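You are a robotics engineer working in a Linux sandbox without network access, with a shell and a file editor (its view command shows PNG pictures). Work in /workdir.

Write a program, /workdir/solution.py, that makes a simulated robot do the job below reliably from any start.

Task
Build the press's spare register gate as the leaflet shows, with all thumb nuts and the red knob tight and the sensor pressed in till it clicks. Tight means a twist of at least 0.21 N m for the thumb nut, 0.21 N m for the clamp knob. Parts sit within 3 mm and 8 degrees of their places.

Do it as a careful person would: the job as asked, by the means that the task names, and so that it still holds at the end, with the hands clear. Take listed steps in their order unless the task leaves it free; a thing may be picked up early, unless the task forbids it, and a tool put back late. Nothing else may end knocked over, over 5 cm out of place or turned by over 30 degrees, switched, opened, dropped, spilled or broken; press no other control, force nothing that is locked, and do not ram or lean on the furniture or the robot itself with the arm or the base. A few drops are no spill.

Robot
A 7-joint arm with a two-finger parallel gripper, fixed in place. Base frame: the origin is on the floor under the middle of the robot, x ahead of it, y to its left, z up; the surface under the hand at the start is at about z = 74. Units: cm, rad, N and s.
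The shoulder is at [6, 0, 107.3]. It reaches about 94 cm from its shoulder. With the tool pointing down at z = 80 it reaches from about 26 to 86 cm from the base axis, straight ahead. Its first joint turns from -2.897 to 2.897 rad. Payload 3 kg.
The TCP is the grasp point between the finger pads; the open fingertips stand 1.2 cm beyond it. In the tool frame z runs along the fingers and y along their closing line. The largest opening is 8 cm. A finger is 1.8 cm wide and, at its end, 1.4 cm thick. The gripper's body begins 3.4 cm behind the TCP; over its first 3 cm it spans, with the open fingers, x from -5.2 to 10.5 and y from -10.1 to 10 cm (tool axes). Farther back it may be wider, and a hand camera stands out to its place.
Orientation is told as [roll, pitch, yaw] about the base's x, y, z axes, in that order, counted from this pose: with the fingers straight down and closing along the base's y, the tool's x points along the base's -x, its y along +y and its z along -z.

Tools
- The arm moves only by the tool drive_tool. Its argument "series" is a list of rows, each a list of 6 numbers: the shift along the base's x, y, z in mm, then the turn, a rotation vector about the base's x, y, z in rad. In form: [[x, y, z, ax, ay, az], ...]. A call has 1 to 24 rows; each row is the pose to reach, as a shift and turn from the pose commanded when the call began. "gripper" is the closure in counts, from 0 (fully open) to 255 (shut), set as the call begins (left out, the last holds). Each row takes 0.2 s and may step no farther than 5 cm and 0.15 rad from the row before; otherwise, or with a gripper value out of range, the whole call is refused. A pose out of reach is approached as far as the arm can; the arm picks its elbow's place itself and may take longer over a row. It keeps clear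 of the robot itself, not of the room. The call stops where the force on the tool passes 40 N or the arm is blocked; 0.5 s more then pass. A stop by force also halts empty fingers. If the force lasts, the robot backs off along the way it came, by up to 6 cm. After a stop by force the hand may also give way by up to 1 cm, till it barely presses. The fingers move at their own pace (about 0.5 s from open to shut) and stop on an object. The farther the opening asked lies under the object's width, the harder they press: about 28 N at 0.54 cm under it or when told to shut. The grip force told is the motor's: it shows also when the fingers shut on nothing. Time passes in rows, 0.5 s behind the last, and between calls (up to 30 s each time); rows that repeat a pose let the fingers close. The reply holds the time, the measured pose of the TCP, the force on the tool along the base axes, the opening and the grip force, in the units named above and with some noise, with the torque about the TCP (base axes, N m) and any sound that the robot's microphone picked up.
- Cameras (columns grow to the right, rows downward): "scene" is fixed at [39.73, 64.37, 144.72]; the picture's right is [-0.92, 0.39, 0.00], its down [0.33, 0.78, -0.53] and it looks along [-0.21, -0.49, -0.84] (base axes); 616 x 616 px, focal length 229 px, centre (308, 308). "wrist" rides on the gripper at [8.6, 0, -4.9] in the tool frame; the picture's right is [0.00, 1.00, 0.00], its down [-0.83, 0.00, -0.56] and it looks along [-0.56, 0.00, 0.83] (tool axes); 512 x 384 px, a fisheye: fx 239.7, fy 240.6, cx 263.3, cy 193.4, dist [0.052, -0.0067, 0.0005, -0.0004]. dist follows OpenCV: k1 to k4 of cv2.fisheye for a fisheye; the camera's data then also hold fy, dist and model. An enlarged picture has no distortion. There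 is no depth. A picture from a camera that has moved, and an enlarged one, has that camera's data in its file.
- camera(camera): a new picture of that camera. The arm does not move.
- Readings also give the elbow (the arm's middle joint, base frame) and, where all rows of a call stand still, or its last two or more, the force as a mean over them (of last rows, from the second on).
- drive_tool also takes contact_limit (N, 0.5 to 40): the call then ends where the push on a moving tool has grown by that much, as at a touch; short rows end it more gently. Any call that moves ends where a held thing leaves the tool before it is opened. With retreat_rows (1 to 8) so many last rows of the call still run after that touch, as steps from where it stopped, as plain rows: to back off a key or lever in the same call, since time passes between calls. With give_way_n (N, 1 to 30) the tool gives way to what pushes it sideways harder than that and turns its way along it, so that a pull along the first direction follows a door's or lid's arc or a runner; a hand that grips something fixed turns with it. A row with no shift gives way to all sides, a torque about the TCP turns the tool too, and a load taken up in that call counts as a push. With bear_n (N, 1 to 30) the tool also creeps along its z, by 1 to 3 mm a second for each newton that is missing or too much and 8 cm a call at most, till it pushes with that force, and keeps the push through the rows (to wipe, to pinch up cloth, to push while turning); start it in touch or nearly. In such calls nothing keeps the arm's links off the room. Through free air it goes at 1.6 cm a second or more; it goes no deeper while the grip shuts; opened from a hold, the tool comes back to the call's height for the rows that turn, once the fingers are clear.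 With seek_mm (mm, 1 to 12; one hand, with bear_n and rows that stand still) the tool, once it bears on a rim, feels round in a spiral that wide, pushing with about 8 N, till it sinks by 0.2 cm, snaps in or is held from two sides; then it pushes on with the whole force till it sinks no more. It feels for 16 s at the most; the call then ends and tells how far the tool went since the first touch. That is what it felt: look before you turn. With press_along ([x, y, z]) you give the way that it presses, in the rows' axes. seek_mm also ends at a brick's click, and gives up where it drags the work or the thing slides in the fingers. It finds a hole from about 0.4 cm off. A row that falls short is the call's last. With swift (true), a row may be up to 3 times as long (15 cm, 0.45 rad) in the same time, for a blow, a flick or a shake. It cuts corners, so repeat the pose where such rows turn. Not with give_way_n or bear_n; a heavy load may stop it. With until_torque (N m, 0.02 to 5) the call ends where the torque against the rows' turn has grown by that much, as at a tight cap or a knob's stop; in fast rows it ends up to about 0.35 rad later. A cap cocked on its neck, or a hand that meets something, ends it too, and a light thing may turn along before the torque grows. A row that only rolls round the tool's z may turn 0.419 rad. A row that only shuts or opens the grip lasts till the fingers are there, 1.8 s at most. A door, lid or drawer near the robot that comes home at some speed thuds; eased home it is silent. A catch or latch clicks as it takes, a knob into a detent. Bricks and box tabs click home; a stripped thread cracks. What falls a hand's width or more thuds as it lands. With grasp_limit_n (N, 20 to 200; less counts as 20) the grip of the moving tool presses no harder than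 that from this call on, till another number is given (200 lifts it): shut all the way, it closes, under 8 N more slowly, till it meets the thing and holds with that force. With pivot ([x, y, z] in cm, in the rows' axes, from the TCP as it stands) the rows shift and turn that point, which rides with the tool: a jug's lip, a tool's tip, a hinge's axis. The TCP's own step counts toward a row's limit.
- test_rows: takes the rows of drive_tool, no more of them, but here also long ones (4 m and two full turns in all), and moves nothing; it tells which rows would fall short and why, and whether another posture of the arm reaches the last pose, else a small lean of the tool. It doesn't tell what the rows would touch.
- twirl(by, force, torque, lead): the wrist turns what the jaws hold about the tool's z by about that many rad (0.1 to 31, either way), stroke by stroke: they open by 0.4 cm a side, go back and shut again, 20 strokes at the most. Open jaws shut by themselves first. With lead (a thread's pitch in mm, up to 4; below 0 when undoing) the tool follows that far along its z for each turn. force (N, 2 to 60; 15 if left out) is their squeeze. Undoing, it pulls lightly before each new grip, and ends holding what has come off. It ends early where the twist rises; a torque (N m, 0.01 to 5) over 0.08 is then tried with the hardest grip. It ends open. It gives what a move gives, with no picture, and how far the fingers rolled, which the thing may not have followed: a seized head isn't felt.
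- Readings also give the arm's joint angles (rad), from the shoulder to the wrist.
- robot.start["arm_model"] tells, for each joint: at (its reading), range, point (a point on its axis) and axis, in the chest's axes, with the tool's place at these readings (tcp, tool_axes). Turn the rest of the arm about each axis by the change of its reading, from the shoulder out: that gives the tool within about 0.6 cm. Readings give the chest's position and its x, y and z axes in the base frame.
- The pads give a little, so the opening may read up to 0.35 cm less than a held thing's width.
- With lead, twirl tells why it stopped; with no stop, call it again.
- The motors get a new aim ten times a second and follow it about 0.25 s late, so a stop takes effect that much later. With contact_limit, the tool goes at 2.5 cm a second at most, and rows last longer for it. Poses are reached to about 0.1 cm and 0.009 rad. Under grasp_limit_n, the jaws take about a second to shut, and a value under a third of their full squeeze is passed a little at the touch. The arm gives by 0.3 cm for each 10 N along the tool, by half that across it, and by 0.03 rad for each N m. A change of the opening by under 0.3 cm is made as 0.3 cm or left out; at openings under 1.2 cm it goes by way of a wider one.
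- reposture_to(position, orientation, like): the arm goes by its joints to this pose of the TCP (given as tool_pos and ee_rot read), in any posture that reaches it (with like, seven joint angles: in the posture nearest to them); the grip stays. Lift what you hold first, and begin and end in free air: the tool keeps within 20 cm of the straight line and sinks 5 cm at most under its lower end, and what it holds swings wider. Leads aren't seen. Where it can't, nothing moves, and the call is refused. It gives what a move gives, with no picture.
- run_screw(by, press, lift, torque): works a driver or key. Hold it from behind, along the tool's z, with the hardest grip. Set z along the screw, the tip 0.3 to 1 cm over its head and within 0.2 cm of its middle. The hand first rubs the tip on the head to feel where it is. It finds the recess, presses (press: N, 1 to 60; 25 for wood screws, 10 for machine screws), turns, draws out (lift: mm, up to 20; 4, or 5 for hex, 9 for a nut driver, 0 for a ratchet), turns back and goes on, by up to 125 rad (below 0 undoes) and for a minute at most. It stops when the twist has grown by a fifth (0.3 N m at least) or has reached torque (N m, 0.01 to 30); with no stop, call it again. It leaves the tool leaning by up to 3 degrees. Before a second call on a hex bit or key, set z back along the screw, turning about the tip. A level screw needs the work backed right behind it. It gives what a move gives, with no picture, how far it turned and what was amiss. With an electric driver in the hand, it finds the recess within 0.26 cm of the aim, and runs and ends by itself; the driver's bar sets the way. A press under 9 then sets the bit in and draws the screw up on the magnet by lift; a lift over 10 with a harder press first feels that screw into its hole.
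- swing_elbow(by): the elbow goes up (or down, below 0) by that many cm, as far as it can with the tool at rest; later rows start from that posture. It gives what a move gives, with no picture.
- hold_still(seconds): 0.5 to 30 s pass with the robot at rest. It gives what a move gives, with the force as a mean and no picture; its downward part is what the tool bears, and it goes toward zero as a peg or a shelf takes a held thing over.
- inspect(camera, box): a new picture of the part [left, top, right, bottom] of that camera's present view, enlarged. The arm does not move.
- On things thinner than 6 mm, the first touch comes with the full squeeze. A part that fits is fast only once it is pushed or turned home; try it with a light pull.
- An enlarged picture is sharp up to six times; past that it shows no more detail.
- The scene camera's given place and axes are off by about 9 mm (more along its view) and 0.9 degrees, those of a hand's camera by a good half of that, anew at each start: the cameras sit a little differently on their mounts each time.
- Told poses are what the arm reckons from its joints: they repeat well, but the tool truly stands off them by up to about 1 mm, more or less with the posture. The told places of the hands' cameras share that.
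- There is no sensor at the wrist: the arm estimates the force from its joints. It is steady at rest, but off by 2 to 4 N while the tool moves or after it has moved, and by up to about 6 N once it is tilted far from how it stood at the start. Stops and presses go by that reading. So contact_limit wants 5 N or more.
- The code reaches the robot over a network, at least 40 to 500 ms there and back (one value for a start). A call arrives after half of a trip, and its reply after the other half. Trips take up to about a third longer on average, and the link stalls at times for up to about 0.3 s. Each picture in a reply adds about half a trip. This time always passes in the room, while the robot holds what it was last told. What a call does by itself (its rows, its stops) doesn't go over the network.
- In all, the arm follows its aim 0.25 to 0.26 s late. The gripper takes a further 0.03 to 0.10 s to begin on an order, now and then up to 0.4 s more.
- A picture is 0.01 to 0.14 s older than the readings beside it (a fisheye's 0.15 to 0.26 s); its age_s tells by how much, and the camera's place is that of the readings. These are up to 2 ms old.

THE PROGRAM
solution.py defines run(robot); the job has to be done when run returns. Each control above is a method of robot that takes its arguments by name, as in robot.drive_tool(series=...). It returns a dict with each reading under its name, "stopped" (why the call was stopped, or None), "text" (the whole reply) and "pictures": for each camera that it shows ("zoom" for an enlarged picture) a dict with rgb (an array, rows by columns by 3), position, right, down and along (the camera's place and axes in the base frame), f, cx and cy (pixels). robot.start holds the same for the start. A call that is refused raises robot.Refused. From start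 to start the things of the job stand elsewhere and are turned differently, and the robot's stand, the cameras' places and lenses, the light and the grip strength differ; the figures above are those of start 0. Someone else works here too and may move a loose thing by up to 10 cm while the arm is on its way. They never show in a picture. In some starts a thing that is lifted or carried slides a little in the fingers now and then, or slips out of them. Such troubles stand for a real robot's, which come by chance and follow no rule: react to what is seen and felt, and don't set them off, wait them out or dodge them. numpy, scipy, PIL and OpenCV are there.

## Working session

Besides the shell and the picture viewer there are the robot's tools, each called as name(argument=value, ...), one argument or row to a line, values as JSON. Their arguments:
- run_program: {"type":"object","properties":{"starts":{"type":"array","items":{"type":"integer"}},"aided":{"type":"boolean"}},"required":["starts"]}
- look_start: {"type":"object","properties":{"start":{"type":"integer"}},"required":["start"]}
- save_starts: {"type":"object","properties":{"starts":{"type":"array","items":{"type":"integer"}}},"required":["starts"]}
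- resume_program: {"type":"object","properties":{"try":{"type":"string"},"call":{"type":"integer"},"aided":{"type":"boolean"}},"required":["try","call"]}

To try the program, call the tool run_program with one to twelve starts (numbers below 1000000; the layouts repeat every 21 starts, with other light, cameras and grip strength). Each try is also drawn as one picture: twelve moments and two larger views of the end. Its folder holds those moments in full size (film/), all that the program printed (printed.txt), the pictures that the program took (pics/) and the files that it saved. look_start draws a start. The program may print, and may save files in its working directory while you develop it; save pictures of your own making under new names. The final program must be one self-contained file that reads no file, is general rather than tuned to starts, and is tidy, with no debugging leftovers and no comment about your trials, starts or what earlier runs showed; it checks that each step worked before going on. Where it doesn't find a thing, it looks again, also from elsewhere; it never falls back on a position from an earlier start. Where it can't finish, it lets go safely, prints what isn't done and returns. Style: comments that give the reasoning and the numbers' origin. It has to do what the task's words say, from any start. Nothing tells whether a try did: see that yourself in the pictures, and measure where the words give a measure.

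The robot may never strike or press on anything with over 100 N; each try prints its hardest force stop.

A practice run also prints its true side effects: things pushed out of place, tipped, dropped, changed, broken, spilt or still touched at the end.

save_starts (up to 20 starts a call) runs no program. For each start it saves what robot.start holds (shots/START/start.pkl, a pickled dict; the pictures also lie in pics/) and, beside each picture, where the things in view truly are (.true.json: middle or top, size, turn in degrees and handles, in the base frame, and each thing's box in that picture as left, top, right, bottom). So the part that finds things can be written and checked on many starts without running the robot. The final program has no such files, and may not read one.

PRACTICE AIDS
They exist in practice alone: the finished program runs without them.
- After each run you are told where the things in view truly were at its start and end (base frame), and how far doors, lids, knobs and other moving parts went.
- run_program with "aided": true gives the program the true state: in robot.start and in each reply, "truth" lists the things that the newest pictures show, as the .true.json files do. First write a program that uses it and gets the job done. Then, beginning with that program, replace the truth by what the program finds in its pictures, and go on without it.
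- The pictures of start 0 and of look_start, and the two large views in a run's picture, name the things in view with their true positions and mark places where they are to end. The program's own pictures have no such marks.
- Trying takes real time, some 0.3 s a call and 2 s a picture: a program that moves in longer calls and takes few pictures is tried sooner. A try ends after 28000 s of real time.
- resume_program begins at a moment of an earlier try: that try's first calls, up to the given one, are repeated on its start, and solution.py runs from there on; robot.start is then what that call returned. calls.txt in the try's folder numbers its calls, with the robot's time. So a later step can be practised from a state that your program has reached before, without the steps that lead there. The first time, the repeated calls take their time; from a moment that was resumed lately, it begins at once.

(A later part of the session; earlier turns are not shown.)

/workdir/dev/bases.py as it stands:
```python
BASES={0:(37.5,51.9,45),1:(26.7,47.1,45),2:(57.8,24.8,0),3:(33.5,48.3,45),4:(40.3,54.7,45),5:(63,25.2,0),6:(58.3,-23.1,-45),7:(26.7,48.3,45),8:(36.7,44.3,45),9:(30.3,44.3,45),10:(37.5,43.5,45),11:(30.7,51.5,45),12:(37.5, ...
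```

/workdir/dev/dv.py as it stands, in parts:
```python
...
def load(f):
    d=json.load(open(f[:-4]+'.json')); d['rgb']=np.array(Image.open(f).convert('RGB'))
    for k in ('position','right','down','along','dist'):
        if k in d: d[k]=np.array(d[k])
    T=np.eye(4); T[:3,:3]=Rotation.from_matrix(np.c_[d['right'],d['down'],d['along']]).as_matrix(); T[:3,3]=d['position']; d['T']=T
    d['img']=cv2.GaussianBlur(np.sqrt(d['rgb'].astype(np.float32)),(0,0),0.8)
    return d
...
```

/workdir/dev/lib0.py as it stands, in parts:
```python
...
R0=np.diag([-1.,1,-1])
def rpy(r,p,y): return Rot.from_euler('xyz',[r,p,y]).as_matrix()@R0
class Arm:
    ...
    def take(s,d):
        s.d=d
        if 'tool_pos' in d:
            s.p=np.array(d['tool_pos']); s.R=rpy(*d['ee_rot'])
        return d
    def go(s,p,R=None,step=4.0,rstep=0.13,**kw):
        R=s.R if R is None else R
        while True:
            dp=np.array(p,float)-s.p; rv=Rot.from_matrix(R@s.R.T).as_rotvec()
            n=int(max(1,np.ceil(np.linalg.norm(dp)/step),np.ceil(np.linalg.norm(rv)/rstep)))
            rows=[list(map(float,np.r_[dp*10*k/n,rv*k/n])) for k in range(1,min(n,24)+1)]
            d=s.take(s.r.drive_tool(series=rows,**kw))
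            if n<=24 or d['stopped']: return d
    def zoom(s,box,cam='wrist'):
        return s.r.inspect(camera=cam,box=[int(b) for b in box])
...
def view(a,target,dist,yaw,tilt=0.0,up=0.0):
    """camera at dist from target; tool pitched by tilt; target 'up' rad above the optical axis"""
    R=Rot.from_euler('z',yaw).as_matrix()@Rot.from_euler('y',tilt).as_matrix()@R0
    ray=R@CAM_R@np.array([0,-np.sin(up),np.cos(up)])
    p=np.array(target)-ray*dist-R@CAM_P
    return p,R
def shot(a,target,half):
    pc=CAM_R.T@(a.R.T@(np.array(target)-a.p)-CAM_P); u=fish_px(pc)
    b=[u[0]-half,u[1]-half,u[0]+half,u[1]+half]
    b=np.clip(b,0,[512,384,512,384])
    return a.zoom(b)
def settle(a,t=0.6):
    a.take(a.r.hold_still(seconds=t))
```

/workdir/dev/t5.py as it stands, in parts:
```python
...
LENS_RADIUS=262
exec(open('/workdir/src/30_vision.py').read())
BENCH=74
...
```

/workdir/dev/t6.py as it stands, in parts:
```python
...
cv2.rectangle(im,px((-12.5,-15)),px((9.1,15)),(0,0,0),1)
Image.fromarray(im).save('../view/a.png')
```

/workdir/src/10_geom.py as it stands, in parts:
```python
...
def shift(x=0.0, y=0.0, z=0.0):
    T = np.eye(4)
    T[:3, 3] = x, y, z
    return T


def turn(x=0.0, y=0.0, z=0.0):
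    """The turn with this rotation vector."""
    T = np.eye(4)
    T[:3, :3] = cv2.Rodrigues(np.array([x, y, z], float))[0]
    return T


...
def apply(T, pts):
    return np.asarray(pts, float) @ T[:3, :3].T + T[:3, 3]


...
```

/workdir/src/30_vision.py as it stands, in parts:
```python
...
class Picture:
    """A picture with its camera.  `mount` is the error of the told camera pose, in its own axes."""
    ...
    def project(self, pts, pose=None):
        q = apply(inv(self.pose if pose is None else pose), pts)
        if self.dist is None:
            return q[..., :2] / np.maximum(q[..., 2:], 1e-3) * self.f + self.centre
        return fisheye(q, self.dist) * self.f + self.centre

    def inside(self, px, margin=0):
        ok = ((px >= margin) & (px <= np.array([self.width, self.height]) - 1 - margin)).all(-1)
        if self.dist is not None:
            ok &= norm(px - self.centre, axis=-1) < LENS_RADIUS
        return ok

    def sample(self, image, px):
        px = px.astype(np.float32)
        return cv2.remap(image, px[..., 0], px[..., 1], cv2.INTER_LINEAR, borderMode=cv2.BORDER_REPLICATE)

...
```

View /workdir/view/a.png

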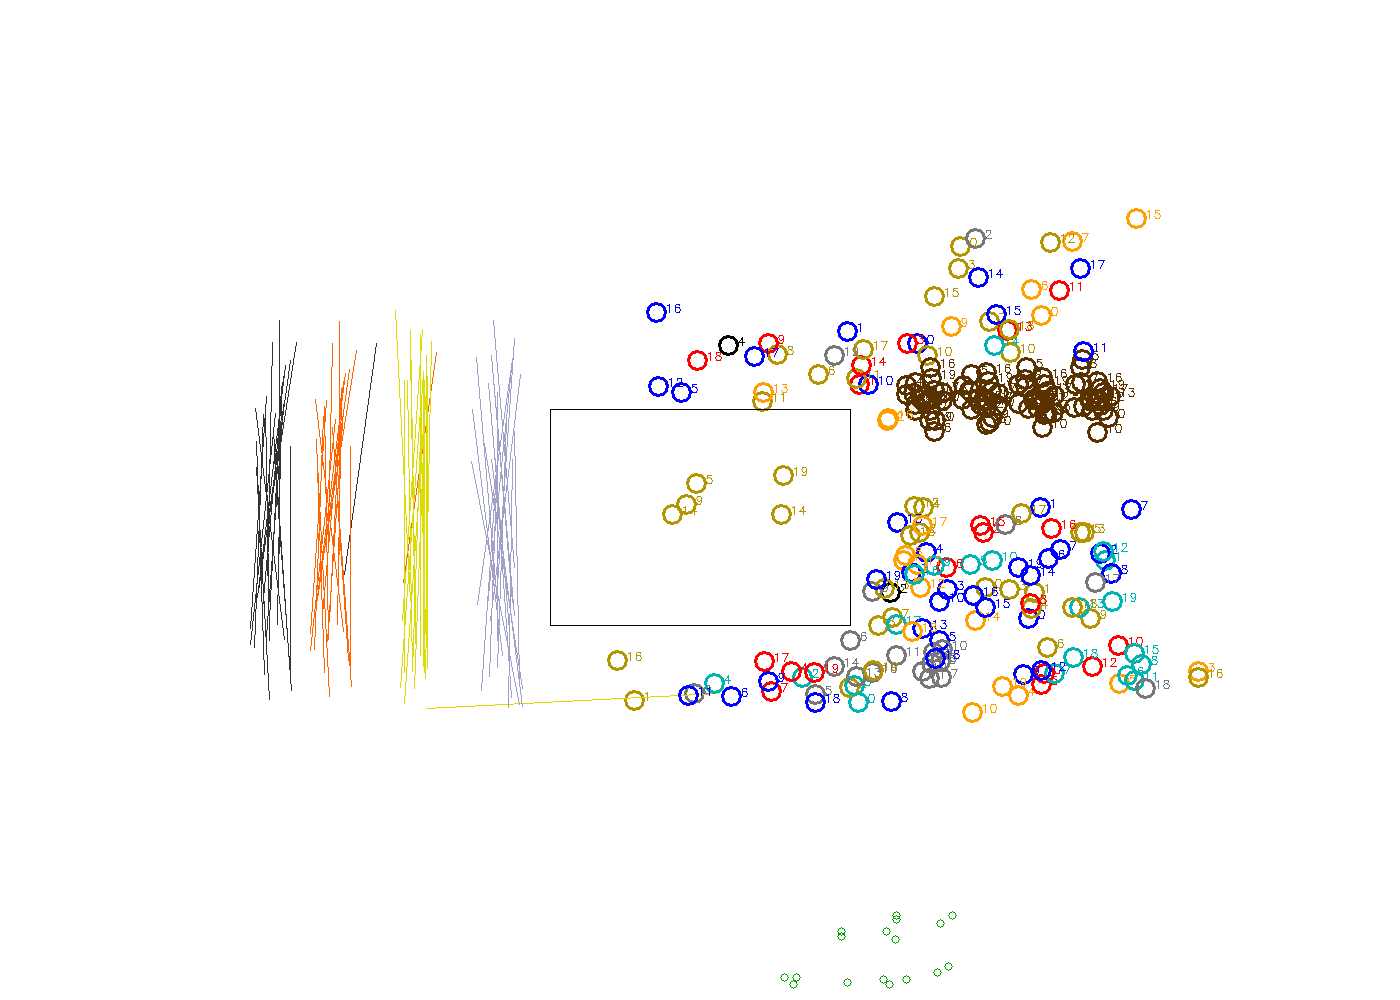

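```bash
cd /workdir; cat dev/lib0.py dev/bases.py > solution.py; cat >> solution.py <<'E'
STARTS={(42.65,13.06):0,(37.66,30.56):1,(39.08,12.59):2,(45.74,10.89):3,(7.38,41.1):4,(48.72,-3.01):5,(46.15,-14.12):6,(11.35,43.3):7,(51.76,4.58):8,(27.61,48.68):9,(24.48,43.68):10,(13.49,45.03):11,(43.29,23.06):12,(40.92,21.04):13,(1.65,54.34):14,(35.27,13.97):15,(37.96,-7.79):16,(3.03,53.47):17,(28.79,43.89):18,(8.86,54.22):19}
def run(robot):
    a=Arm(robot)
    s=STARTS[min(STARTS,key=lambda k:np.hypot(k[0]-a.p[0],k[1]-a.p[1]))]
    bx,by,ba=BASES[s]; ba=np.radians(ba); Rb=Rot.from_euler('z',ba).as_matrix()
    W=lambda X,Y,Z: Rb@[X,Y,Z]+[bx,by,74]
    def look(C,dist,yaw,tilt,half,up=0.1):
        p,R=view(a,C,dist,yaw,tilt,up)
        a.go(p,R,step=4.9,rstep=.145); settle(a,.5); shot(a,C,half)
    for yaw,tilt,dist in [(-1.2,0.1,30),(0,0.55,29),(1.3,0.1,30),(2.6,0.25,29),(1.3,0.45,29),(0,0.0,32)]:
        look(W(-1,0,4),dist,ba+yaw,tilt,125)
    for X,Y,tilt in [(-4,36,.1),(12,10,.05),(-12,6,.4),(-10,-20,.4),(16,-18,.1),(16,-42,.1),(-10,-44,.4)]:
        C=W(X,Y,0); az=np.arctan2(C[1],C[0]-6)
        look(C,37,ba if Y<30 else az,tilt,120)
        if Y in (10,-42): robot.camera(camera='wrist')
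E
```

```text
(no output)
```

run_program(
  starts=[0,1,2,3,4,5,6,7,8,9],
)

```text
start 0: the program ran to its end; ended at 46 s after 41 calls; force stops 0; side effects: none; picture: runs/008_start0/film.png
truly, at the start (base frame, cm): drive roller middle [12.2, 78.8, 76.6], turned 38.0 degrees; pinch roller middle [8.5, 83.5, 76.6], turned 38.0 degrees; bridge bar middle [15.6, 69.2, 74.6], turned 46.0 degrees; head stop bar middle [24.2, 66.4, 74.7], turned 50.0 degrees; stop finger middle [61.7, 41.8, 76.6], turned -51.0 degrees; stop finger middle [65.2, 37.5, 76.6], turned -51.0 degrees; stop finger middle [68.7, 33.1, 76.6], turned -51.0 degrees; stop finger middle [72.2, 28.8, 76.6], turned -51.0 degrees; bearing block middle [73.8, 51.4, 76.2], turned -135.0 degrees; pinch spring middle [52.4, 20.3, 75.0], turned -118.0 degrees; bearing block middle [51.5, 25.5, 76.2], turned -133.0 degrees; pinch spring middle [63.9, 47.6, 75.0], turned -110.0 degrees; side guide middle [23.4, 38.6, 74.7], turned 129.0 degrees; jogger pad middle [34.4, 26.4, 75.1], turned 46.0 degrees; clamp knob middle [49.6, 15.3, 74.8], turned -62.0 degrees; sheet sensor middle [74.7, 40.8, 75.1], turned 176.0 degrees
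truly, at the end (base frame, cm): drive roller middle [12.2, 78.8, 76.6], turned 38.0 degrees; pinch roller middle [8.5, 83.5, 76.6], turned 38.0 degrees; bridge bar middle [15.6, 69.2, 74.6], turned 46.0 degrees; head stop bar middle [24.2, 66.4, 74.7], turned 50.0 degrees; stop finger middle [61.7, 41.8, 76.6], turned -51.0 degrees; stop finger middle [65.2, 37.5, 76.6], turned -51.0 degrees; stop finger middle [68.7, 33.1, 76.6], turned -51.0 degrees; stop finger middle [72.2, 28.8, 76.6], turned -51.0 degrees; bearing block middle [73.8, 51.4, 76.2], turned -135.0 degrees; pinch spring middle [52.4, 20.3, 75.0], turned -118.0 degrees; bearing block middle [51.5, 25.5, 76.2], turned -133.0 degrees; pinch spring middle [63.9, 47.6, 75.0], turned -110.0 degrees; side guide middle [23.4, 38.6, 74.7], turned 129.0 degrees; jogger pad middle [34.4, 26.4, 75.1], turned 46.0 degrees; clamp knob middle [49.6, 15.3, 74.8], turned -62.0 degrees; sheet sensor middle [74.7, 40.8, 75.1], turned 176.0 degrees

start 1: the program ran to its end; ended at 46 s after 41 calls; force stops 0; side effects: none; picture: runs/008_start1/film.png
truly, at the start (base frame, cm): drive roller middle [-1.5, 72.9, 76.6], turned 41.0 degrees; pinch roller middle [-5.4, 77.4, 76.6], turned 41.0 degrees; bridge bar middle [8.1, 69.2, 74.6], turned 41.0 degrees; head stop bar middle [11.2, 60.3, 74.7], turned 45.0 degrees; stop finger middle [49.8, 38.6, 76.6], turned -47.0 degrees; stop finger middle [53.6, 34.6, 76.6], turned -47.0 degrees; stop finger middle [57.5, 30.5, 76.6], turned -47.0 degrees; stop finger middle [61.4, 26.4, 76.6], turned -47.0 degrees; bearing block middle [7.9, 37.5, 76.2], turned -42.0 degrees; pinch spring middle [49.1, 48.6, 75.0], turned 12.0 degrees; bearing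 block middle [43.8, 16.9, 76.2], turned -55.0 degrees; pinch spring middle [50.3, 22.5, 75.0], turned 70.0 degrees; side guide middle [30.3, 18.3, 74.7], turned 112.0 degrees; jogger pad middle [51.1, 14.2, 75.1], turned -27.0 degrees; clamp knob middle [46.2, 44.0, 74.8], turned -138.0 degrees; sheet sensor middle [36.8, 28.4, 75.1], turned -52.0 degrees
truly, at the end (base frame, cm): drive roller middle [-1.5, 72.9, 76.6], turned 41.0 degrees; pinch roller middle [-5.4, 77.4, 76.6], turned 41.0 degrees; bridge bar middle [8.1, 69.2, 74.6], turned 41.0 degrees; head stop bar middle [11.2, 60.3, 74.7], turned 45.0 degrees; stop finger middle [49.8, 38.6, 76.6], turned -47.0 degrees; stop finger middle [53.6, 34.6, 76.6], turned -47.0 degrees; stop finger middle [57.5, 30.5, 76.6], turned -47.0 degrees; stop finger middle [61.4, 26.4, 76.6], turned -47.0 degrees; bearing block middle [7.9, 37.5, 76.2], turned -42.0 degrees; bearing block middle [43.8, 16.9, 76.2], turned -55.0 degrees; pinch spring middle [50.3, 22.5, 75.0], turned 70.0 degrees; side guide middle [30.3, 18.3, 74.7], turned 112.0 degrees; jogger pad middle [51.1, 14.2, 75.1], turned -27.0 degrees; clamp knob middle [46.2, 44.0, 74.8], turned -138.0 degrees; sheet sensor middle [36.8, 28.4, 75.1], turned -52.0 degrees; thumb nut middle [43.2, 51.6, 74.8], turned -136.0 degrees

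start 2: the program ran to its end; ended at 45 s after 41 calls; force stops 0; side effects: none; picture: runs/008_start2/film.png
truly, at the start (base frame, cm): drive roller middle [50.8, 60.5, 76.6], turned 4.0 degrees; pinch roller middle [50.4, 66.5, 76.6], turned 4.0 degrees; bridge bar middle [55.8, 52.5, 74.6], turned 0.0 degrees; head stop bar middle [59.6, 44.8, 74.7], turned -6.0 degrees; stop finger middle [66.7, 1.8, 76.6], turned -86.0 degrees; stop finger middle [67.1, -3.8, 76.6], turned -86.0 degrees; stop finger middle [67.4, -9.4, 76.6], turned -86.0 degrees; stop finger middle [67.8, -15.0, 76.6], turned -86.0 degrees; bearing block middle [39.1, 9.9, 76.2], turned -26.0 degrees; pinch spring middle [52.5, -15.2, 75.0], turned 171.0 degrees; bearing block middle [54.6, 2.9, 76.2], turned 12.0 degrees; side guide middle [84.0, -2.7, 74.7], turned 175.0 degrees; jogger pad middle [40.1, 14.6, 75.1], turned -110.0 degrees; clamp knob middle [54.6, -3.5, 74.8], turned 157.0 degrees; sheet sensor middle [65.7, 6.1, 75.1], turned 166.0 degrees; thumb nut middle [48.6, 5.8, 74.8], turned -160.0 degrees
truly, at the end (base frame, cm): drive roller middle [50.8, 60.5, 76.6], turned 4.0 degrees; pinch roller middle [50.4, 66.5, 76.6], turned 4.0 degrees; bridge bar middle [55.8, 52.5, 74.6], turned 0.0 degrees; head stop bar middle [59.6, 44.8, 74.7], turned -6.0 degrees; stop finger middle [66.7, 1.8, 76.6], turned -86.0 degrees; stop finger middle [67.1, -3.8, 76.6], turned -86.0 degrees; stop finger middle [67.4, -9.4, 76.6], turned -86.0 degrees; stop finger middle [67.8, -15.0, 76.6], turned -86.0 degrees; bearing block middle [39.1, 9.9, 76.2], turned -26.0 degrees; pinch spring middle [52.5, -15.2, 75.0], turned 171.0 degrees; bearing block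 middle [54.6, 2.9, 76.2], turned 12.0 degrees; pinch spring middle [81.0, -14.5, 75.0], turned -107.0 degrees; side guide middle [84.0, -2.7, 74.7], turned 175.0 degrees; jogger pad middle [40.1, 14.6, 75.1], turned -110.0 degrees; clamp knob middle [54.6, -3.5, 74.8], turned 157.0 degrees; sheet sensor middle [65.7, 6.1, 75.1], turned 166.0 degrees

start 3: the program ran to its end; ended at 47 s after 41 calls; force stops 0; side effects: none; picture: runs/008_start3/film.png
truly, at the start (base frame, cm): drive roller middle [16.0, 70.4, 76.6], turned 37.0 degrees; pinch roller middle [12.4, 75.2, 76.6], turned 37.0 degrees; bridge bar middle [10.3, 43.1, 74.6], turned -42.0 degrees; head stop bar middle [22.5, 64.7, 74.7], turned 41.0 degrees; stop finger middle [55.1, 39.4, 76.6], turned -44.0 degrees; stop finger middle [59.1, 35.5, 76.6], turned -44.0 degrees; stop finger middle [63.2, 31.6, 76.6], turned -44.0 degrees; stop finger middle [67.2, 27.8, 76.6], turned -44.0 degrees; bearing block middle [49.0, 20.1, 76.2], turned 152.0 degrees; pinch spring middle [44.7, 24.5, 75.0], turned 85.0 degrees; bearing block middle [68.2, 46.4, 76.2], turned -38.0 degrees; pinch spring middle [43.3, 28.2, 75.0], turned 117.0 degrees; side guide middle [39.1, 19.9, 74.7], turned 112.0 degrees; jogger pad middle [31.3, 24.2, 75.1], turned -12.0 degrees; clamp knob middle [59.2, 44.7, 74.8], turned -148.0 degrees; sheet sensor middle [56.6, 0.9, 75.1], turned -169.0 degrees
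truly, at the end (base frame, cm): drive roller middle [16.0, 70.4, 76.6], turned 37.0 degrees; pinch roller middle [12.4, 75.2, 76.6], turned 37.0 degrees; bridge bar middle [10.3, 43.1, 74.6], turned -42.0 degrees; head stop bar middle [22.5, 64.7, 74.7], turned 41.0 degrees; stop finger middle [55.1, 39.4, 76.6], turned -44.0 degrees; stop finger middle [59.1, 35.5, 76.6], turned -44.0 degrees; stop finger middle [63.2, 31.6, 76.6], turned -44.0 degrees; stop finger middle [67.2, 27.8, 76.6], turned -44.0 degrees; bearing block middle [49.0, 20.1, 76.2], turned 152.0 degrees; pinch spring middle [44.7, 24.5, 75.0], turned 85.0 degrees; bearing block middle [68.2, 46.4, 76.2], turned -38.0 degrees; pinch spring middle [43.3, 28.2, 75.0], turned 117.0 degrees; side guide middle [39.1, 19.9, 74.7], turned 112.0 degrees; jogger pad middle [31.3, 24.2, 75.1], turned -12.0 degrees; clamp knob middle [59.2, 44.7, 74.8], turned -148.0 degrees; sheet sensor middle [56.6, 0.9, 75.1], turned -169.0 degrees

start 4: the program ran to its end; ended at 54 s after 41 calls; force stops 0; side effects: none; picture: runs/008_start4/film.png
truly, at the start (base frame, cm): drive roller middle [12.3, 79.5, 76.6], turned 46.0 degrees; pinch roller middle [8.0, 83.6, 76.6], turned 46.0 degrees; bridge bar middle [16.0, 70.8, 74.6], turned 41.0 degrees; head stop bar middle [21.7, 63.9, 74.7], turned -126.0 degrees; stop finger middle [63.0, 48.2, 76.6], turned -45.0 degrees; stop finger middle [67.0, 44.2, 76.6], turned -45.0 degrees; stop finger middle [71.0, 40.3, 76.6], turned -45.0 degrees; stop finger middle [75.0, 36.3, 76.6], turned -45.0 degrees; bearing block middle [56.1, 23.6, 76.2], turned 34.0 degrees; pinch spring middle [52.6, 35.0, 75.0], turned -120.0 degrees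; bearing block middle [55.6, 38.4, 76.2], turned -175.0 degrees; side guide middle [46.0, 27.4, 74.7], turned -22.0 degrees; jogger pad middle [28.3, 40.7, 75.1], turned -47.0 degrees; clamp knob middle [34.7, 36.1, 74.8], turned 161.0 degrees; sheet sensor middle [49.0, 18.4, 75.1], turned -112.0 degrees; thumb nut middle [53.3, 63.6, 74.8], turned -51.0 degrees
truly, at the end (base frame, cm): drive roller middle [12.3, 79.5, 76.6], turned 46.0 degrees; pinch roller middle [8.0, 83.6, 76.6], turned 46.0 degrees; bridge bar middle [16.0, 70.8, 74.6], turned 41.0 degrees; head stop bar middle [21.7, 63.9, 74.7], turned -126.0 degrees; stop finger middle [67.0, 44.2, 76.6], turned -45.0 degrees; stop finger middle [71.0, 40.3, 76.6], turned -45.0 degrees; stop finger middle [75.0, 36.3, 76.6], turned -45.0 degrees; bearing block middle [56.1, 23.6, 76.2], turned 34.0 degrees; pinch spring middle [52.6, 35.0, 75.0], turned -120.0 degrees; bearing block middle [55.6, 38.4, 76.2], turned -175.0 degrees; pinch spring middle [79.3, 40.1, 75.0], turned 98.0 degrees; side guide middle [46.0, 27.4, 74.7], turned -22.0 degrees; jogger pad middle [28.3, 40.7, 75.1], turned -47.0 degrees; clamp knob middle [34.7, 36.1, 74.8], turned 161.0 degrees; sheet sensor middle [49.0, 18.4, 75.1], turned -112.0 degrees; thumb nut middle [53.3, 63.6, 74.8], turned -51.0 degrees

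start 5: the program ran to its end; ended at 47 s after 41 calls; force stops 0; side effects: none; picture: runs/008_start5/film.png
truly, at the start (base frame, cm): drive roller middle [56.7, 60.2, 76.6], turned 0.0 degrees; pinch roller middle [56.7, 66.2, 76.6], turned 0.0 degrees; bridge bar middle [60.8, 52.5, 74.6], turned 0.0 degrees; head stop bar middle [58.6, 45.0, 74.7], turned -2.0 degrees; stop finger middle [74.8, 3.7, 76.6], turned -82.0 degrees; stop finger middle [75.6, -1.9, 76.6], turned -82.0 degrees; stop finger middle [76.3, -7.4, 76.6], turned -82.0 degrees; stop finger middle [77.1, -13.0, 76.6], turned -82.0 degrees; bearing block middle [59.8, -13.2, 76.2], turned -82.0 degrees; pinch spring middle [49.0, 1.3, 75.0], turned 34.0 degrees; bearing block middle [64.7, 25.6, 76.8], turned 27.0 degrees; pinch spring middle [73.8, 27.1, 75.0], turned 53.0 degrees; side guide middle [43.6, 13.7, 74.7], turned -136.0 degrees; jogger pad middle [56.6, -1.8, 75.1], turned -60.0 degrees; clamp knob middle [44.6, -8.9, 74.8], turned 69.0 degrees; sheet sensor middle [44.7, -16.7, 75.1], turned 35.0 degrees
truly, at the end (base frame, cm): drive roller middle [56.7, 60.2, 76.6], turned 0.0 degrees; pinch roller middle [56.7, 66.2, 76.6], turned 0.0 degrees; bridge bar middle [60.8, 52.5, 74.6], turned 0.0 degrees; head stop bar middle [58.6, 45.0, 74.7], turned -2.0 degrees; stop finger middle [74.8, 3.7, 76.6], turned -82.0 degrees; stop finger middle [75.6, -1.9, 76.6], turned -82.0 degrees; stop finger middle [76.3, -7.4, 76.6], turned -82.0 degrees; stop finger middle [77.1, -13.0, 76.6], turned -82.0 degrees; bearing block middle [59.8, -13.2, 76.2], turned -82.0 degrees; pinch spring middle [49.0, 1.3, 75.0], turned 34.0 degrees; bearing block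 middle [64.7, 25.6, 76.8], turned 27.0 degrees; pinch spring middle [73.8, 27.1, 75.0], turned 53.0 degrees; side guide middle [43.6, 13.7, 74.7], turned -136.0 degrees; jogger pad middle [56.6, -1.8, 75.1], turned -60.0 degrees; clamp knob middle [44.6, -8.9, 74.8], turned 69.0 degrees; sheet sensor middle [44.7, -16.7, 75.1], turned 35.0 degrees

start 6: the program ran to its end; ended at 52 s after 41 calls; force stops 0; side effects: none; picture: runs/008_start6/film.png
truly, at the start (base frame, cm): drive roller middle [83.4, 4.2, 76.6], turned -38.0 degrees; pinch roller middle [87.0, 9.0, 76.6], turned -38.0 degrees; bridge bar middle [76.6, -2.3, 74.6], turned -45.0 degrees; head stop bar middle [69.1, -4.8, 74.7], turned -47.0 degrees; stop finger middle [46.6, -44.5, 76.6], turned -126.0 degrees; stop finger middle [43.3, -49.0, 76.6], turned -126.0 degrees; stop finger middle [40.0, -53.5, 76.6], turned -126.0 degrees; stop finger middle [36.7, -58.1, 76.6], turned -126.0 degrees; bearing block middle [23.3, -37.2, 76.2], turned -171.0 degrees; pinch spring middle [42.2, -11.4, 75.0], turned -172.0 degrees; bearing block middle [58.8, -40.3, 76.2], turned 39.0 degrees; pinch spring middle [29.5, -43.6, 75.0], turned -154.0 degrees; side guide middle [37.7, -23.8, 74.7], turned -47.0 degrees; jogger pad middle [15.7, -40.9, 75.1], turned 128.0 degrees; clamp knob middle [36.1, -35.7, 74.8], turned 117.0 degrees; sheet sensor middle [49.7, -61.4, 75.1], turned -53.0 degrees
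truly, at the end (base frame, cm): drive roller middle [83.4, 4.2, 76.6], turned -38.0 degrees; pinch roller middle [87.0, 9.0, 76.6], turned -38.0 degrees; bridge bar middle [76.6, -2.3, 74.6], turned -45.0 degrees; head stop bar middle [69.1, -4.8, 74.7], turned -47.0 degrees; stop finger middle [46.6, -44.5, 76.6], turned -126.0 degrees; stop finger middle [43.3, -49.0, 76.6], turned -126.0 degrees; stop finger middle [40.0, -53.5, 76.6], turned -126.0 degrees; stop finger middle [36.7, -58.1, 76.6], turned -126.0 degrees; bearing block middle [23.3, -37.2, 76.2], turned -171.0 degrees; pinch spring middle [42.2, -11.4, 75.0], turned -172.0 degrees; bearing block middle [58.8, -40.3, 76.2], turned 39.0 degrees; pinch spring middle [29.5, -43.6, 75.0], turned -154.0 degrees; side guide middle [37.7, -23.8, 74.7], turned -47.0 degrees; jogger pad middle [15.7, -40.9, 75.1], turned 128.0 degrees; clamp knob middle [36.1, -35.7, 74.8], turned 117.0 degrees; sheet sensor middle [49.7, -61.4, 75.1], turned -53.0 degrees

start 7: the program ran to its end; ended at 59 s after 41 calls; force stops 0; side effects: none; picture: runs/008_start7/film.png
truly, at the start (base frame, cm): drive roller middle [3.5, 76.3, 76.6], turned 36.0 degrees; pinch roller middle [-0.1, 81.1, 76.6], turned 36.0 degrees; bridge bar middle [5.4, 65.9, 74.6], turned 45.0 degrees; head stop bar middle [7.5, 57.0, 74.7], turned 49.0 degrees; stop finger middle [49.3, 40.7, 76.6], turned -41.0 degrees; stop finger middle [53.5, 37.0, 76.6], turned -41.0 degrees; stop finger middle [57.8, 33.3, 76.6], turned -41.0 degrees; stop finger middle [62.0, 29.6, 76.6], turned -41.0 degrees; bearing block middle [59.8, 40.4, 76.2], turned -48.0 degrees; pinch spring middle [48.7, 19.3, 75.0], turned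 -162.0 degrees; bearing block middle [32.0, 26.4, 76.2], turned -5.0 degrees; pinch spring middle [56.5, 17.1, 75.0], turned -42.0 degrees; side guide middle [31.2, 18.7, 74.7], turned 14.0 degrees; jogger pad middle [39.5, 11.0, 75.1], turned -26.0 degrees; clamp knob middle [18.2, 29.7, 74.8], turned -6.0 degrees; sheet sensor middle [71.3, 40.2, 75.1], turned 125.0 degrees
truly, at the end (base frame, cm): drive roller middle [3.5, 76.3, 76.6], turned 36.0 degrees; pinch roller middle [-0.1, 81.1, 76.6], turned 36.0 degrees; bridge bar middle [5.4, 65.9, 74.6], turned 45.0 degrees; head stop bar middle [7.5, 57.0, 74.7], turned 49.0 degrees; stop finger middle [49.3, 40.7, 76.6], turned -41.0 degrees; stop finger middle [53.5, 37.0, 76.6], turned -41.0 degrees; stop finger middle [57.8, 33.3, 76.6], turned -41.0 degrees; stop finger middle [62.0, 29.6, 76.6], turned -41.0 degrees; bearing block middle [59.8, 40.4, 76.2], turned -48.0 degrees; pinch spring middle [48.7, 19.3, 75.0], turned -162.0 degrees; bearing block middle [32.0, 26.4, 76.2], turned -5.0 degrees; pinch spring middle [56.5, 17.1, 75.0], turned -42.0 degrees; side guide middle [31.2, 18.7, 74.7], turned 14.0 degrees; jogger pad middle [39.5, 11.0, 75.1], turned -26.0 degrees; clamp knob middle [18.2, 29.7, 74.8], turned -6.0 degrees; sheet sensor middle [71.3, 40.2, 75.1], turned 125.0 degrees

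start 8: the program ran to its end; ended at 45 s after 41 calls; force stops 0; side effects: none; picture: runs/008_start8/film.png
truly, at the start (base frame, cm): drive roller middle [8.2, 66.6, 76.6], turned 49.0 degrees; pinch roller middle [3.7, 70.5, 76.6], turned 49.0 degrees; bridge bar middle [18.4, 64.4, 74.6], turned 44.0 degrees; head stop bar middle [19.8, 53.3, 74.7], turned 46.0 degrees; stop finger middle [58.7, 35.8, 76.6], turned -32.0 degrees; stop finger middle [63.5, 32.8, 76.6], turned -32.0 degrees; stop finger middle [68.2, 29.8, 76.6], turned -32.0 degrees; stop finger middle [73.0, 26.8, 76.6], turned -32.0 degrees; bearing block middle [52.5, 49.1, 76.2], turned -140.0 degrees; pinch spring middle [60.6, 10.0, 75.0], turned -93.0 degrees; bearing block middle [40.4, 22.8, 76.2], turned 22.0 degrees; pinch spring middle [36.0, 16.5, 75.0], turned 40.0 degrees; side guide middle [56.6, 21.0, 74.7], turned 42.0 degrees; jogger pad middle [56.3, 1.5, 75.1], turned 57.0 degrees; clamp knob middle [52.8, 13.6, 74.8], turned -150.0 degrees; sheet sensor middle [47.3, 25.9, 75.1], turned 0.0 degrees
truly, at the end (base frame, cm): drive roller middle [8.2, 66.6, 76.6], turned 49.0 degrees; pinch roller middle [3.7, 70.5, 76.6], turned 49.0 degrees; bridge bar middle [18.4, 64.4, 74.6], turned 44.0 degrees; head stop bar middle [19.8, 53.3, 74.7], turned 46.0 degrees; stop finger middle [58.7, 35.8, 76.6], turned -32.0 degrees; stop finger middle [63.5, 32.8, 76.6], turned -32.0 degrees; stop finger middle [68.2, 29.8, 76.6], turned -32.0 degrees; stop finger middle [73.0, 26.8, 76.6], turned -32.0 degrees; bearing block middle [52.5, 49.1, 76.2], turned -140.0 degrees; pinch spring middle [60.6, 10.0, 75.0], turned -93.0 degrees; bearing block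 middle [40.4, 22.8, 76.2], turned 22.0 degrees; pinch spring middle [36.0, 16.5, 75.0], turned 40.0 degrees; side guide middle [56.6, 21.0, 74.7], turned 42.0 degrees; jogger pad middle [56.3, 1.5, 75.1], turned 57.0 degrees; clamp knob middle [52.8, 13.6, 74.8], turned -150.0 degrees; sheet sensor middle [47.3, 25.9, 75.1], turned 0.0 degrees

start 9: the program ran to its end; ended at 62 s after 41 calls; force stops 0; side effects: none; picture: runs/008_start9/film.png
truly, at the start (base frame, cm): drive roller middle [5.5, 71.3, 76.6], turned 37.0 degrees; pinch roller middle [1.9, 76.1, 76.6], turned 37.0 degrees; bridge bar middle [11.9, 65.4, 74.6], turned 45.0 degrees; head stop bar middle [20.4, 62.1, 74.7], turned 50.0 degrees; stop finger middle [52.6, 33.3, 76.6], turned -42.0 degrees; stop finger middle [56.8, 29.5, 76.6], turned -42.0 degrees; stop finger middle [61.0, 25.8, 76.6], turned -42.0 degrees; stop finger middle [65.2, 22.1, 76.6], turned -42.0 degrees; bearing block middle [29.0, 44.9, 76.8], turned -171.0 degrees; pinch spring middle [22.3, 26.6, 75.0], turned -4.0 degrees; bearing block middle [49.5, 8.3, 76.2], turned -163.0 degrees; pinch spring middle [40.8, 9.1, 75.0], turned 121.0 degrees; side guide middle [36.0, 25.6, 74.7], turned -30.0 degrees; jogger pad middle [42.3, 23.1, 75.1], turned 111.0 degrees; clamp knob middle [46.2, 50.5, 74.8], turned -12.0 degrees; sheet sensor middle [60.4, 38.8, 75.1], turned 133.0 degrees
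truly, at the end (base frame, cm): drive roller middle [5.5, 71.3, 76.6], turned 37.0 degrees; pinch roller middle [1.9, 76.1, 76.6], turned 37.0 degrees; bridge bar middle [11.9, 65.4, 74.6], turned 45.0 degrees; head stop bar middle [20.4, 62.1, 74.7], turned 50.0 degrees; stop finger middle [52.6, 33.3, 76.6], turned -42.0 degrees; stop finger middle [56.8, 29.5, 76.6], turned -42.0 degrees; stop finger middle [61.0, 25.8, 76.6], turned -42.0 degrees; stop finger middle [65.2, 22.1, 76.6], turned -42.0 degrees; bearing block middle [29.0, 44.9, 76.8], turned -171.0 degrees; pinch spring middle [22.3, 26.6, 75.0], turned -4.0 degrees; bearing block middle [49.5, 8.3, 76.2], turned -163.0 degrees; pinch spring middle [40.8, 9.1, 75.0], turned 121.0 degrees; side guide middle [36.0, 25.6, 74.7], turned -30.0 degrees; jogger pad middle [42.3, 23.1, 75.1], turned 111.0 degrees; clamp knob middle [46.2, 50.5, 74.8], turned -12.0 degrees; sheet sensor middle [60.4, 38.8, 75.1], turned 133.0 degrees
```

```bash
cd /workdir/dev
cat > t7.py <<'E'
from dv import *
from bases import BASES
LENS_RADIUS=262
exec(open('/workdir/src/30_vision.py').read())
outs=[]
for s in range(10):
    x,y,a=BASES[s]; B=shift(x,y,74)@turn(0,0,np.radians(a))
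    fs=sorted(glob.glob(f'../runs/008_start{s}/pics/*zoom.png'))[6:]
    X=np.arange(42,-30,-.16);Y=np.arange(60,-70,-.16)
    P=apply(B,np.stack(np.broadcast_arrays(X[:,None],Y[None,:],0.5),-1))
    best=np.zeros(P.shape[:2]);im=np.zeros(P.shape,np.uint8)
    for f in fs:
        p=Picture(load(f),np.eye(4)); px=p.project(P); w=p.inside(px)*(1/norm(P-p.eye,axis=-1))*np.where(px[...,1]>400,.3,1)
        m=w>best; im[m]=p.sample(p.rgb,px)[m]; best=np.maximum(best,w)
    cv2.putText(im,str(s),(5,25),0,1,(255,0,255),2)
    for xx in range(-20,41,20):
        for yy in range(-60,61,20): cv2.circle(im,(int((60-yy)/.16),int((42-xx)/.16)),2,(255,0,255),-1)
    outs.append(im)
Image.fromarray(np.vstack([np.hstack(outs[i:i+2]) for i in range(0,8,2)])).save('../view/a.png')
E
python3 t7.py
```

```text
(no output)
```

View /workdir/view/a.png

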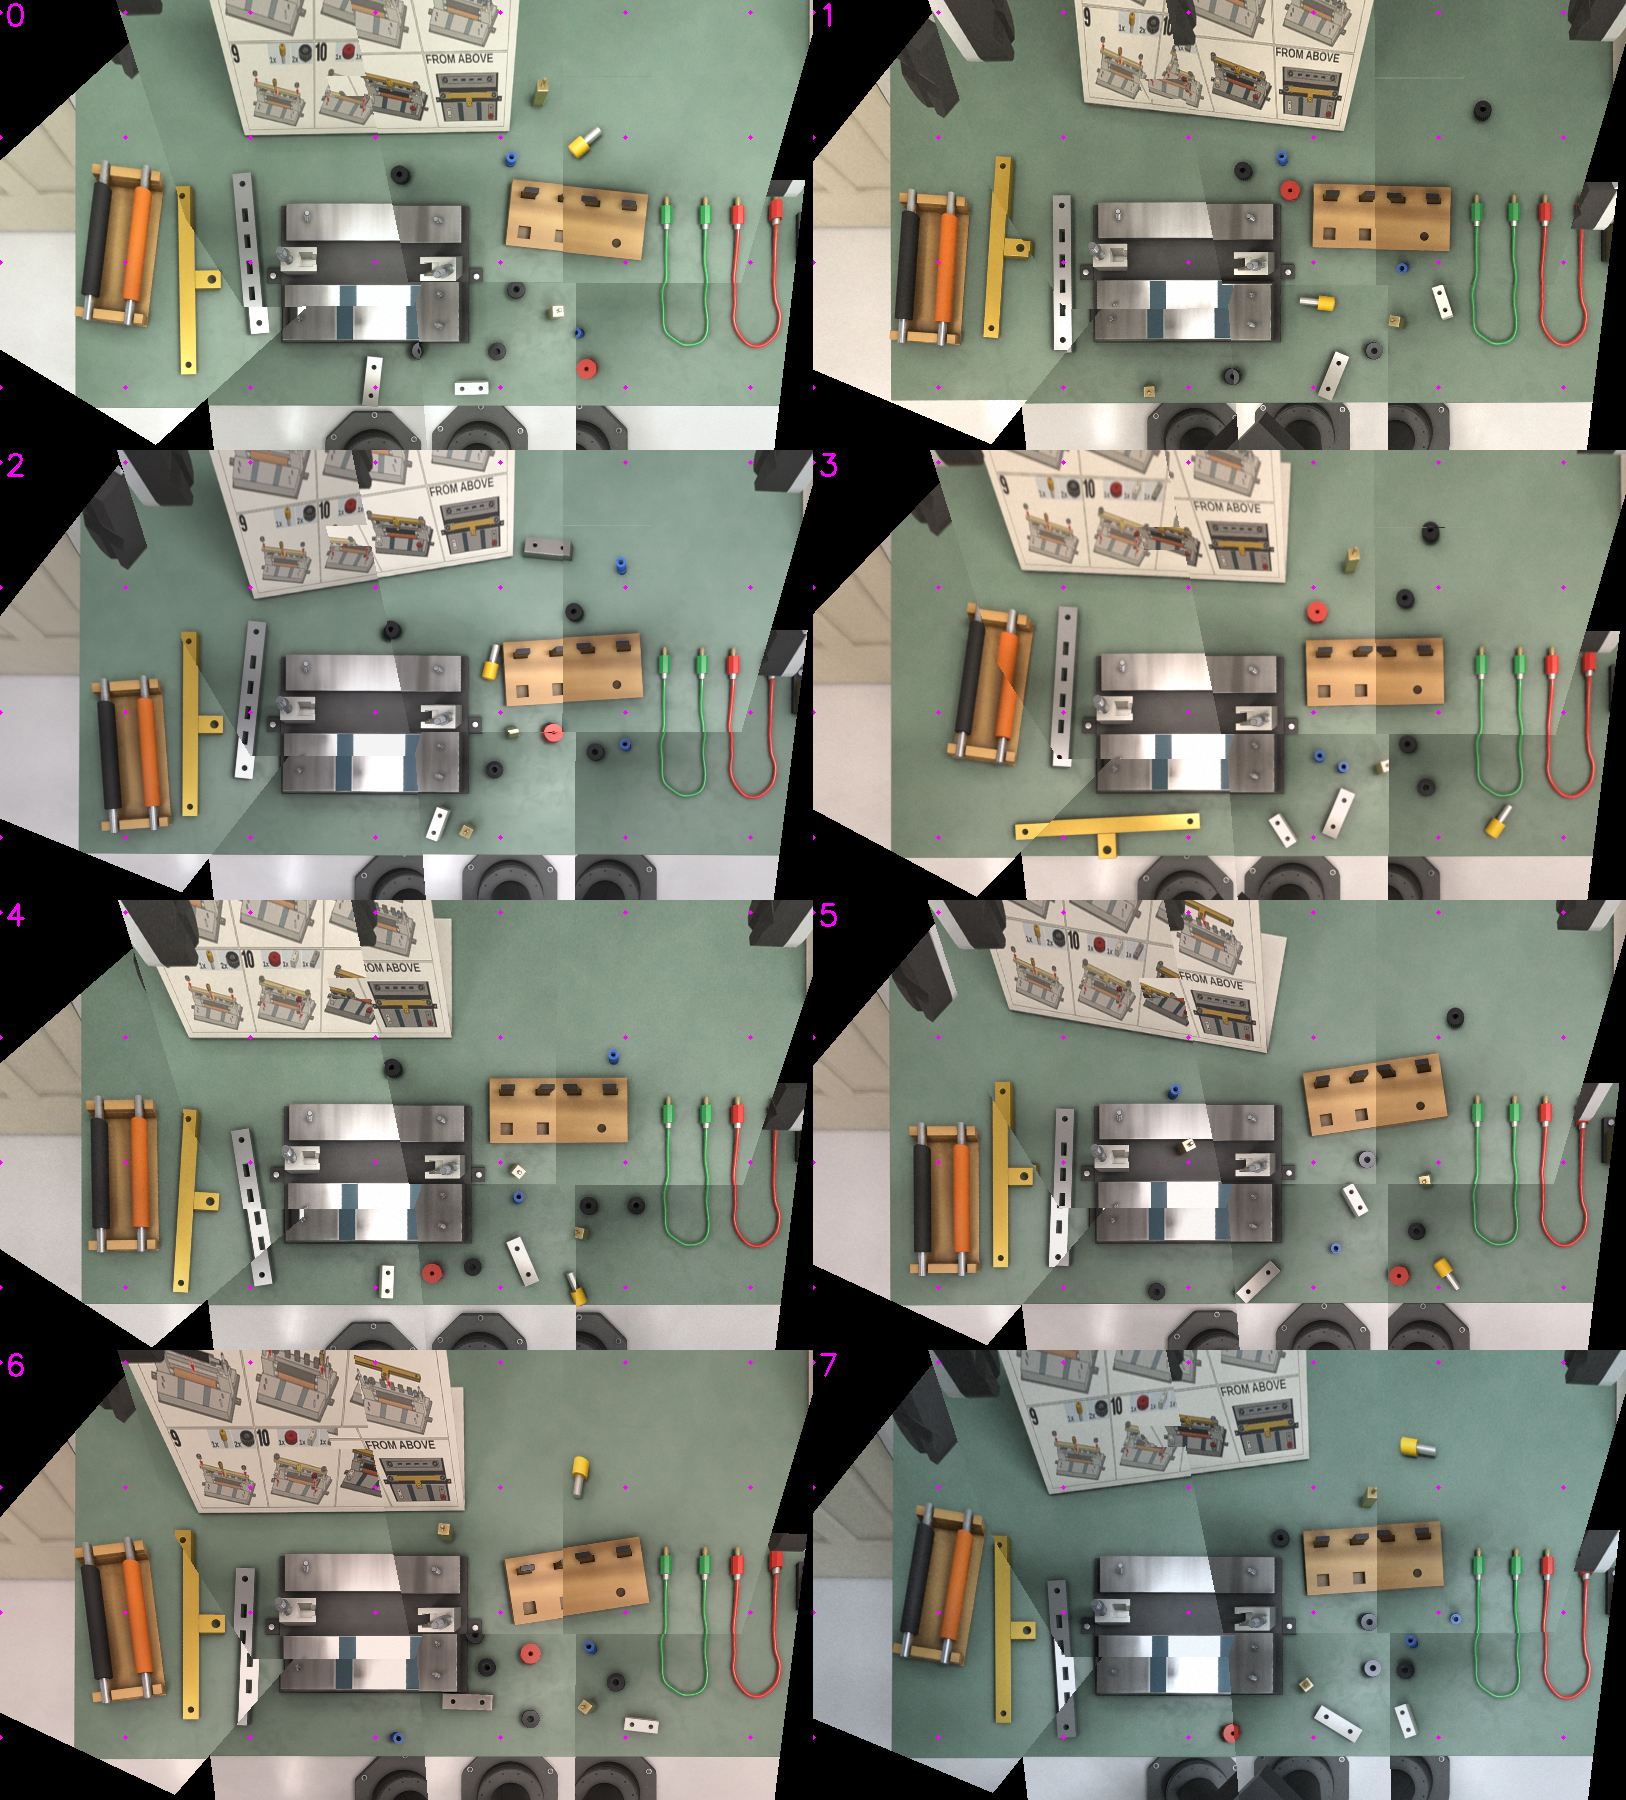

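```bash
cd /workdir; cat dev/lib0.py > solution.py; cat >> solution.py <<'E'
def run(robot):
    a=Arm(robot)
    a.go([55,-20,95]); a.go([62,30,98],rpy(0,0,0.3))
    def rep(t,ref): print(t,(a.p-ref).round(2),a.d['ee_rot'],a.d['ft_force'],a.d['time'])
    ref=np.array([62,30,98.]); rep('arrive',ref)
    for i in range(3): settle(a,.5); rep('hold',ref)
    for i in range(3): a.go(ref,rpy(0,0,0.3)); rep('corr',ref)
    ref=a.p.copy()
    for s in ([.3,0,0],[.3,0,0],[-.3,0,0],[-.3,0,0],[0,.3,0],[0,.3,0],[0,-.6,0],[0,0,-30],[0,0,0],[0,0,30],[0,0,0]):
        n=3 if abs(s[2])>1 else 1
        a.take(robot.drive_tool(series=[[v*k/n for v in s]+[0,0,0] for k in range(1,n+1)])); rep(s,ref)
    d=a.take(robot.drive_tool(series=[[0,0,-30,0,0,0]],contact_limit=6)); rep('cl',ref)
    # side views of the hand
    for yaw in (0.6,2.17,3.2):
        a.go([28,32,128],Rot.from_euler('z',yaw).as_matrix()@R0 if yaw<3 else rpy(0,0,0.6))
        break
    # touch tests on free bench behind the rack
    a.go([55,-5,100],rpy(0,0,0))
    for yaw,tilt in ((0,0),(np.pi,0.7),(np.pi,0.9),(np.pi,1.1),(0,-0.3),(0,-0.5)):
        R=Rot.from_euler('z',yaw).as_matrix()@Rot.from_euler('y',tilt).as_matrix()@R0
        if yaw: a.go([66,-15,95],rpy(0,0,1.6))
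        else: a.go([66,-15,95],rpy(0,0,1.6)); a.go([66,-15,95],rpy(0,0,0))
        if yaw: a.go([66,-15,95],rpy(0,0,3.1))
        a.go([76,-30,92] if not yaw else [80,-28,92],R,gripper=255 if tilt else 0)
        d=a.go([a.p[0],a.p[1],73.5],R,step=2,contact_limit=5)
        print(yaw,tilt,a.p,d['stopped'],d['ft_force'],d['torque'],d['joint angles'])
        if not tilt: print(d['text'])
        a.go(a.p+[0,0,15],R)
E
```

```text
(no output)
```

run_program(
  starts=[16],
)

```text
start 16: the program ran to its end; ended at 142 s after 52 calls; force stops 0; side effects: none; picture: runs/009_start16/film.png
truly, at the start (base frame, cm): drive roller middle [48.9, 57.7, 76.6], turned -2.0 degrees; pinch roller middle [49.1, 63.7, 76.6], turned -2.0 degrees; bridge bar middle [52.1, 47.0, 74.6], turned 0.0 degrees; head stop bar middle [43.9, 38.9, 74.7], turned -173.0 degrees; stop finger middle [65.5, -3.4, 76.6], turned -95.0 degrees; stop finger middle [65.0, -9.0, 76.6], turned -95.0 degrees; stop finger middle [64.5, -14.6, 76.6], turned -95.0 degrees; stop finger middle [64.1, -20.1, 76.6], turned -95.0 degrees; bearing block middle [36.2, 27.9, 76.2], turned 100.0 degrees; pinch spring middle [42.7, -7.7, 75.0], turned 128.0 degrees; bearing block middle [34.5, -30.2, 76.2], turned 64.0 degrees; pinch spring middle [71.0, 24.0, 75.0], turned -138.0 degrees; side guide middle [35.0, 2.4, 74.7], turned 1.0 degrees; jogger pad middle [44.8, -1.8, 75.1], turned 123.0 degrees; clamp knob middle [49.4, -15.5, 74.8], turned 63.0 degrees; sheet sensor middle [60.4, 0.8, 75.1], turned -94.0 degrees
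truly, at the end (base frame, cm): drive roller middle [48.9, 57.7, 76.6], turned -2.0 degrees; pinch roller middle [49.1, 63.7, 76.6], turned -2.0 degrees; bridge bar middle [52.1, 47.0, 74.6], turned 0.0 degrees; head stop bar middle [43.9, 38.9, 74.7], turned -173.0 degrees; stop finger middle [65.5, -3.4, 76.6], turned -95.0 degrees; stop finger middle [65.0, -9.0, 76.6], turned -95.0 degrees; stop finger middle [64.5, -14.6, 76.6], turned -95.0 degrees; stop finger middle [64.1, -20.1, 76.6], turned -95.0 degrees; bearing block middle [36.2, 27.9, 76.2], turned 100.0 degrees; pinch spring middle [42.7, -7.7, 75.0], turned 128.0 degrees; bearing block middle [34.5, -30.2, 76.2], turned 64.0 degrees; pinch spring middle [71.0, 24.0, 75.0], turned -138.0 degrees; side guide middle [35.0, 2.4, 74.7], turned 1.0 degrees; jogger pad middle [44.8, -1.8, 75.1], turned 123.0 degrees; clamp knob middle [49.4, -15.5, 74.8], turned 63.0 degrees; sheet sensor middle [60.4, 0.8, 75.1], turned -94.0 degrees
05] [0.6, -0.1, 0.4] 19.9
[0, 0, 0] [ 0.03  0.01 -3.01] [-0.007, 0.0, 0.304] [0.5, -0.1, 0.2] 20.8
[0, 0, 30] [ 0.   -0.01 -0.01] [-0.007, 0.0, 0.304] [1.1, -0.4, -1.4] 22.2
[0, 0, 0] [-0.01  0.   -0.04] [-0.007, 0.0, 0.304] [1.1, -0.6, -1.3] 23.1
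cl [ 0.05  0.05 -3.02] [-0.007, 0.0, 0.304] [0.6, -1.2, 1.0] 25.0
0 0 [ 75.96 -30.06  75.25] stopped in row 10: the force on the tool changed by as much as was asked; the commanded pose now lies on the row's line, as far along as the tool got [-0.2, 0.5, 1.4] [-0.13, 0.15, 0.09] [-0.22, 1.159, -0.295, 1.1, 0.339, 0.929, -0.545]
time: 48.1
tool_pos: [75.96, -30.06, 75.25]
ee_rot: [0.0, 0.0, -0.004]
ft_force: [-0.2, 0.5, 1.4]
torque: [-0.13, 0.15, 0.09]
gripper_width: 7.98
gripper_force: 0.0
joint angles: [-0.22, 1.159, -0.295, 1.1, 0.339, 0.929, -0.545]
elbow: [36.8, -9.3, 112.7]
joints allow a turn about the tool's z of: [2.793, -3.491]
chest position: [-0.01, 0.0, 107.29]
chest axes: [[1.0, 0.0, 0.0], [0.0, 1.0, 0.0], [0.0, 0.0, 1.0]]
stopped in row 10: the force on the tool changed by as much as was asked; the commanded pose now lies on the row's line, as far along as the tool got
3.141592653589793 0.7 [ 80.   -28.03  75.47] stopped in row 10: the force on the tool changed by as much as was asked; the commanded pose now lies on the row's line, as far along as the tool got [1.7, -1.8, 1.1] [-0.12, 0.1, 0.12] [-0.819, 1.22, 0.494, 1.424, -0.586, -0.003, -3.321]
3.141592653589793 0.9 [ 79.98 -27.93  75.42] stopped in row 10: the force on the tool changed by as much as was asked; the commanded pose now lies on the row's line, as far along as the tool got [3.2, -1.3, 1.4] [-0.28, 0.2, 0.04] [-0.853, 1.311, 0.511, 1.408, -0.693, -0.248, -3.29]
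3.141592653589793 1.1 [ 80.27 -28.27  78.78] stopped in row 9: the arm was blocked (hand on something outside); the commanded pose is now the measured one [2.6, -0.5, -1.5] [-0.42, -0.08, -0.29] [-0.911, 1.368, 0.583, 1.395, -0.778, -0.426, -3.314]
0 -0.3 [ 75.93 -30.08  75.45] stopped in row 10: the force on the tool changed by as much as was asked; the commanded pose now lies on the row's line, as far along as the tool got [1.5, 0.5, 1.1] [-0.08, 0.06, -0.01] [-0.131, 1.061, -0.353, 1.386, 0.784, 0.557, -0.908]
0 -0.5 [ 76.01 -29.79  75.52] stopped in row 10: the force on the tool changed by as much as was asked; the commanded pose now lies on the row's line, as far along as the tool got [1.6, -0.6, 0.7] [-0.13, 0.12, 0.06] [-0.279, 1.007, -0.11, 1.477, 0.962, 0.298, -1.196]
```

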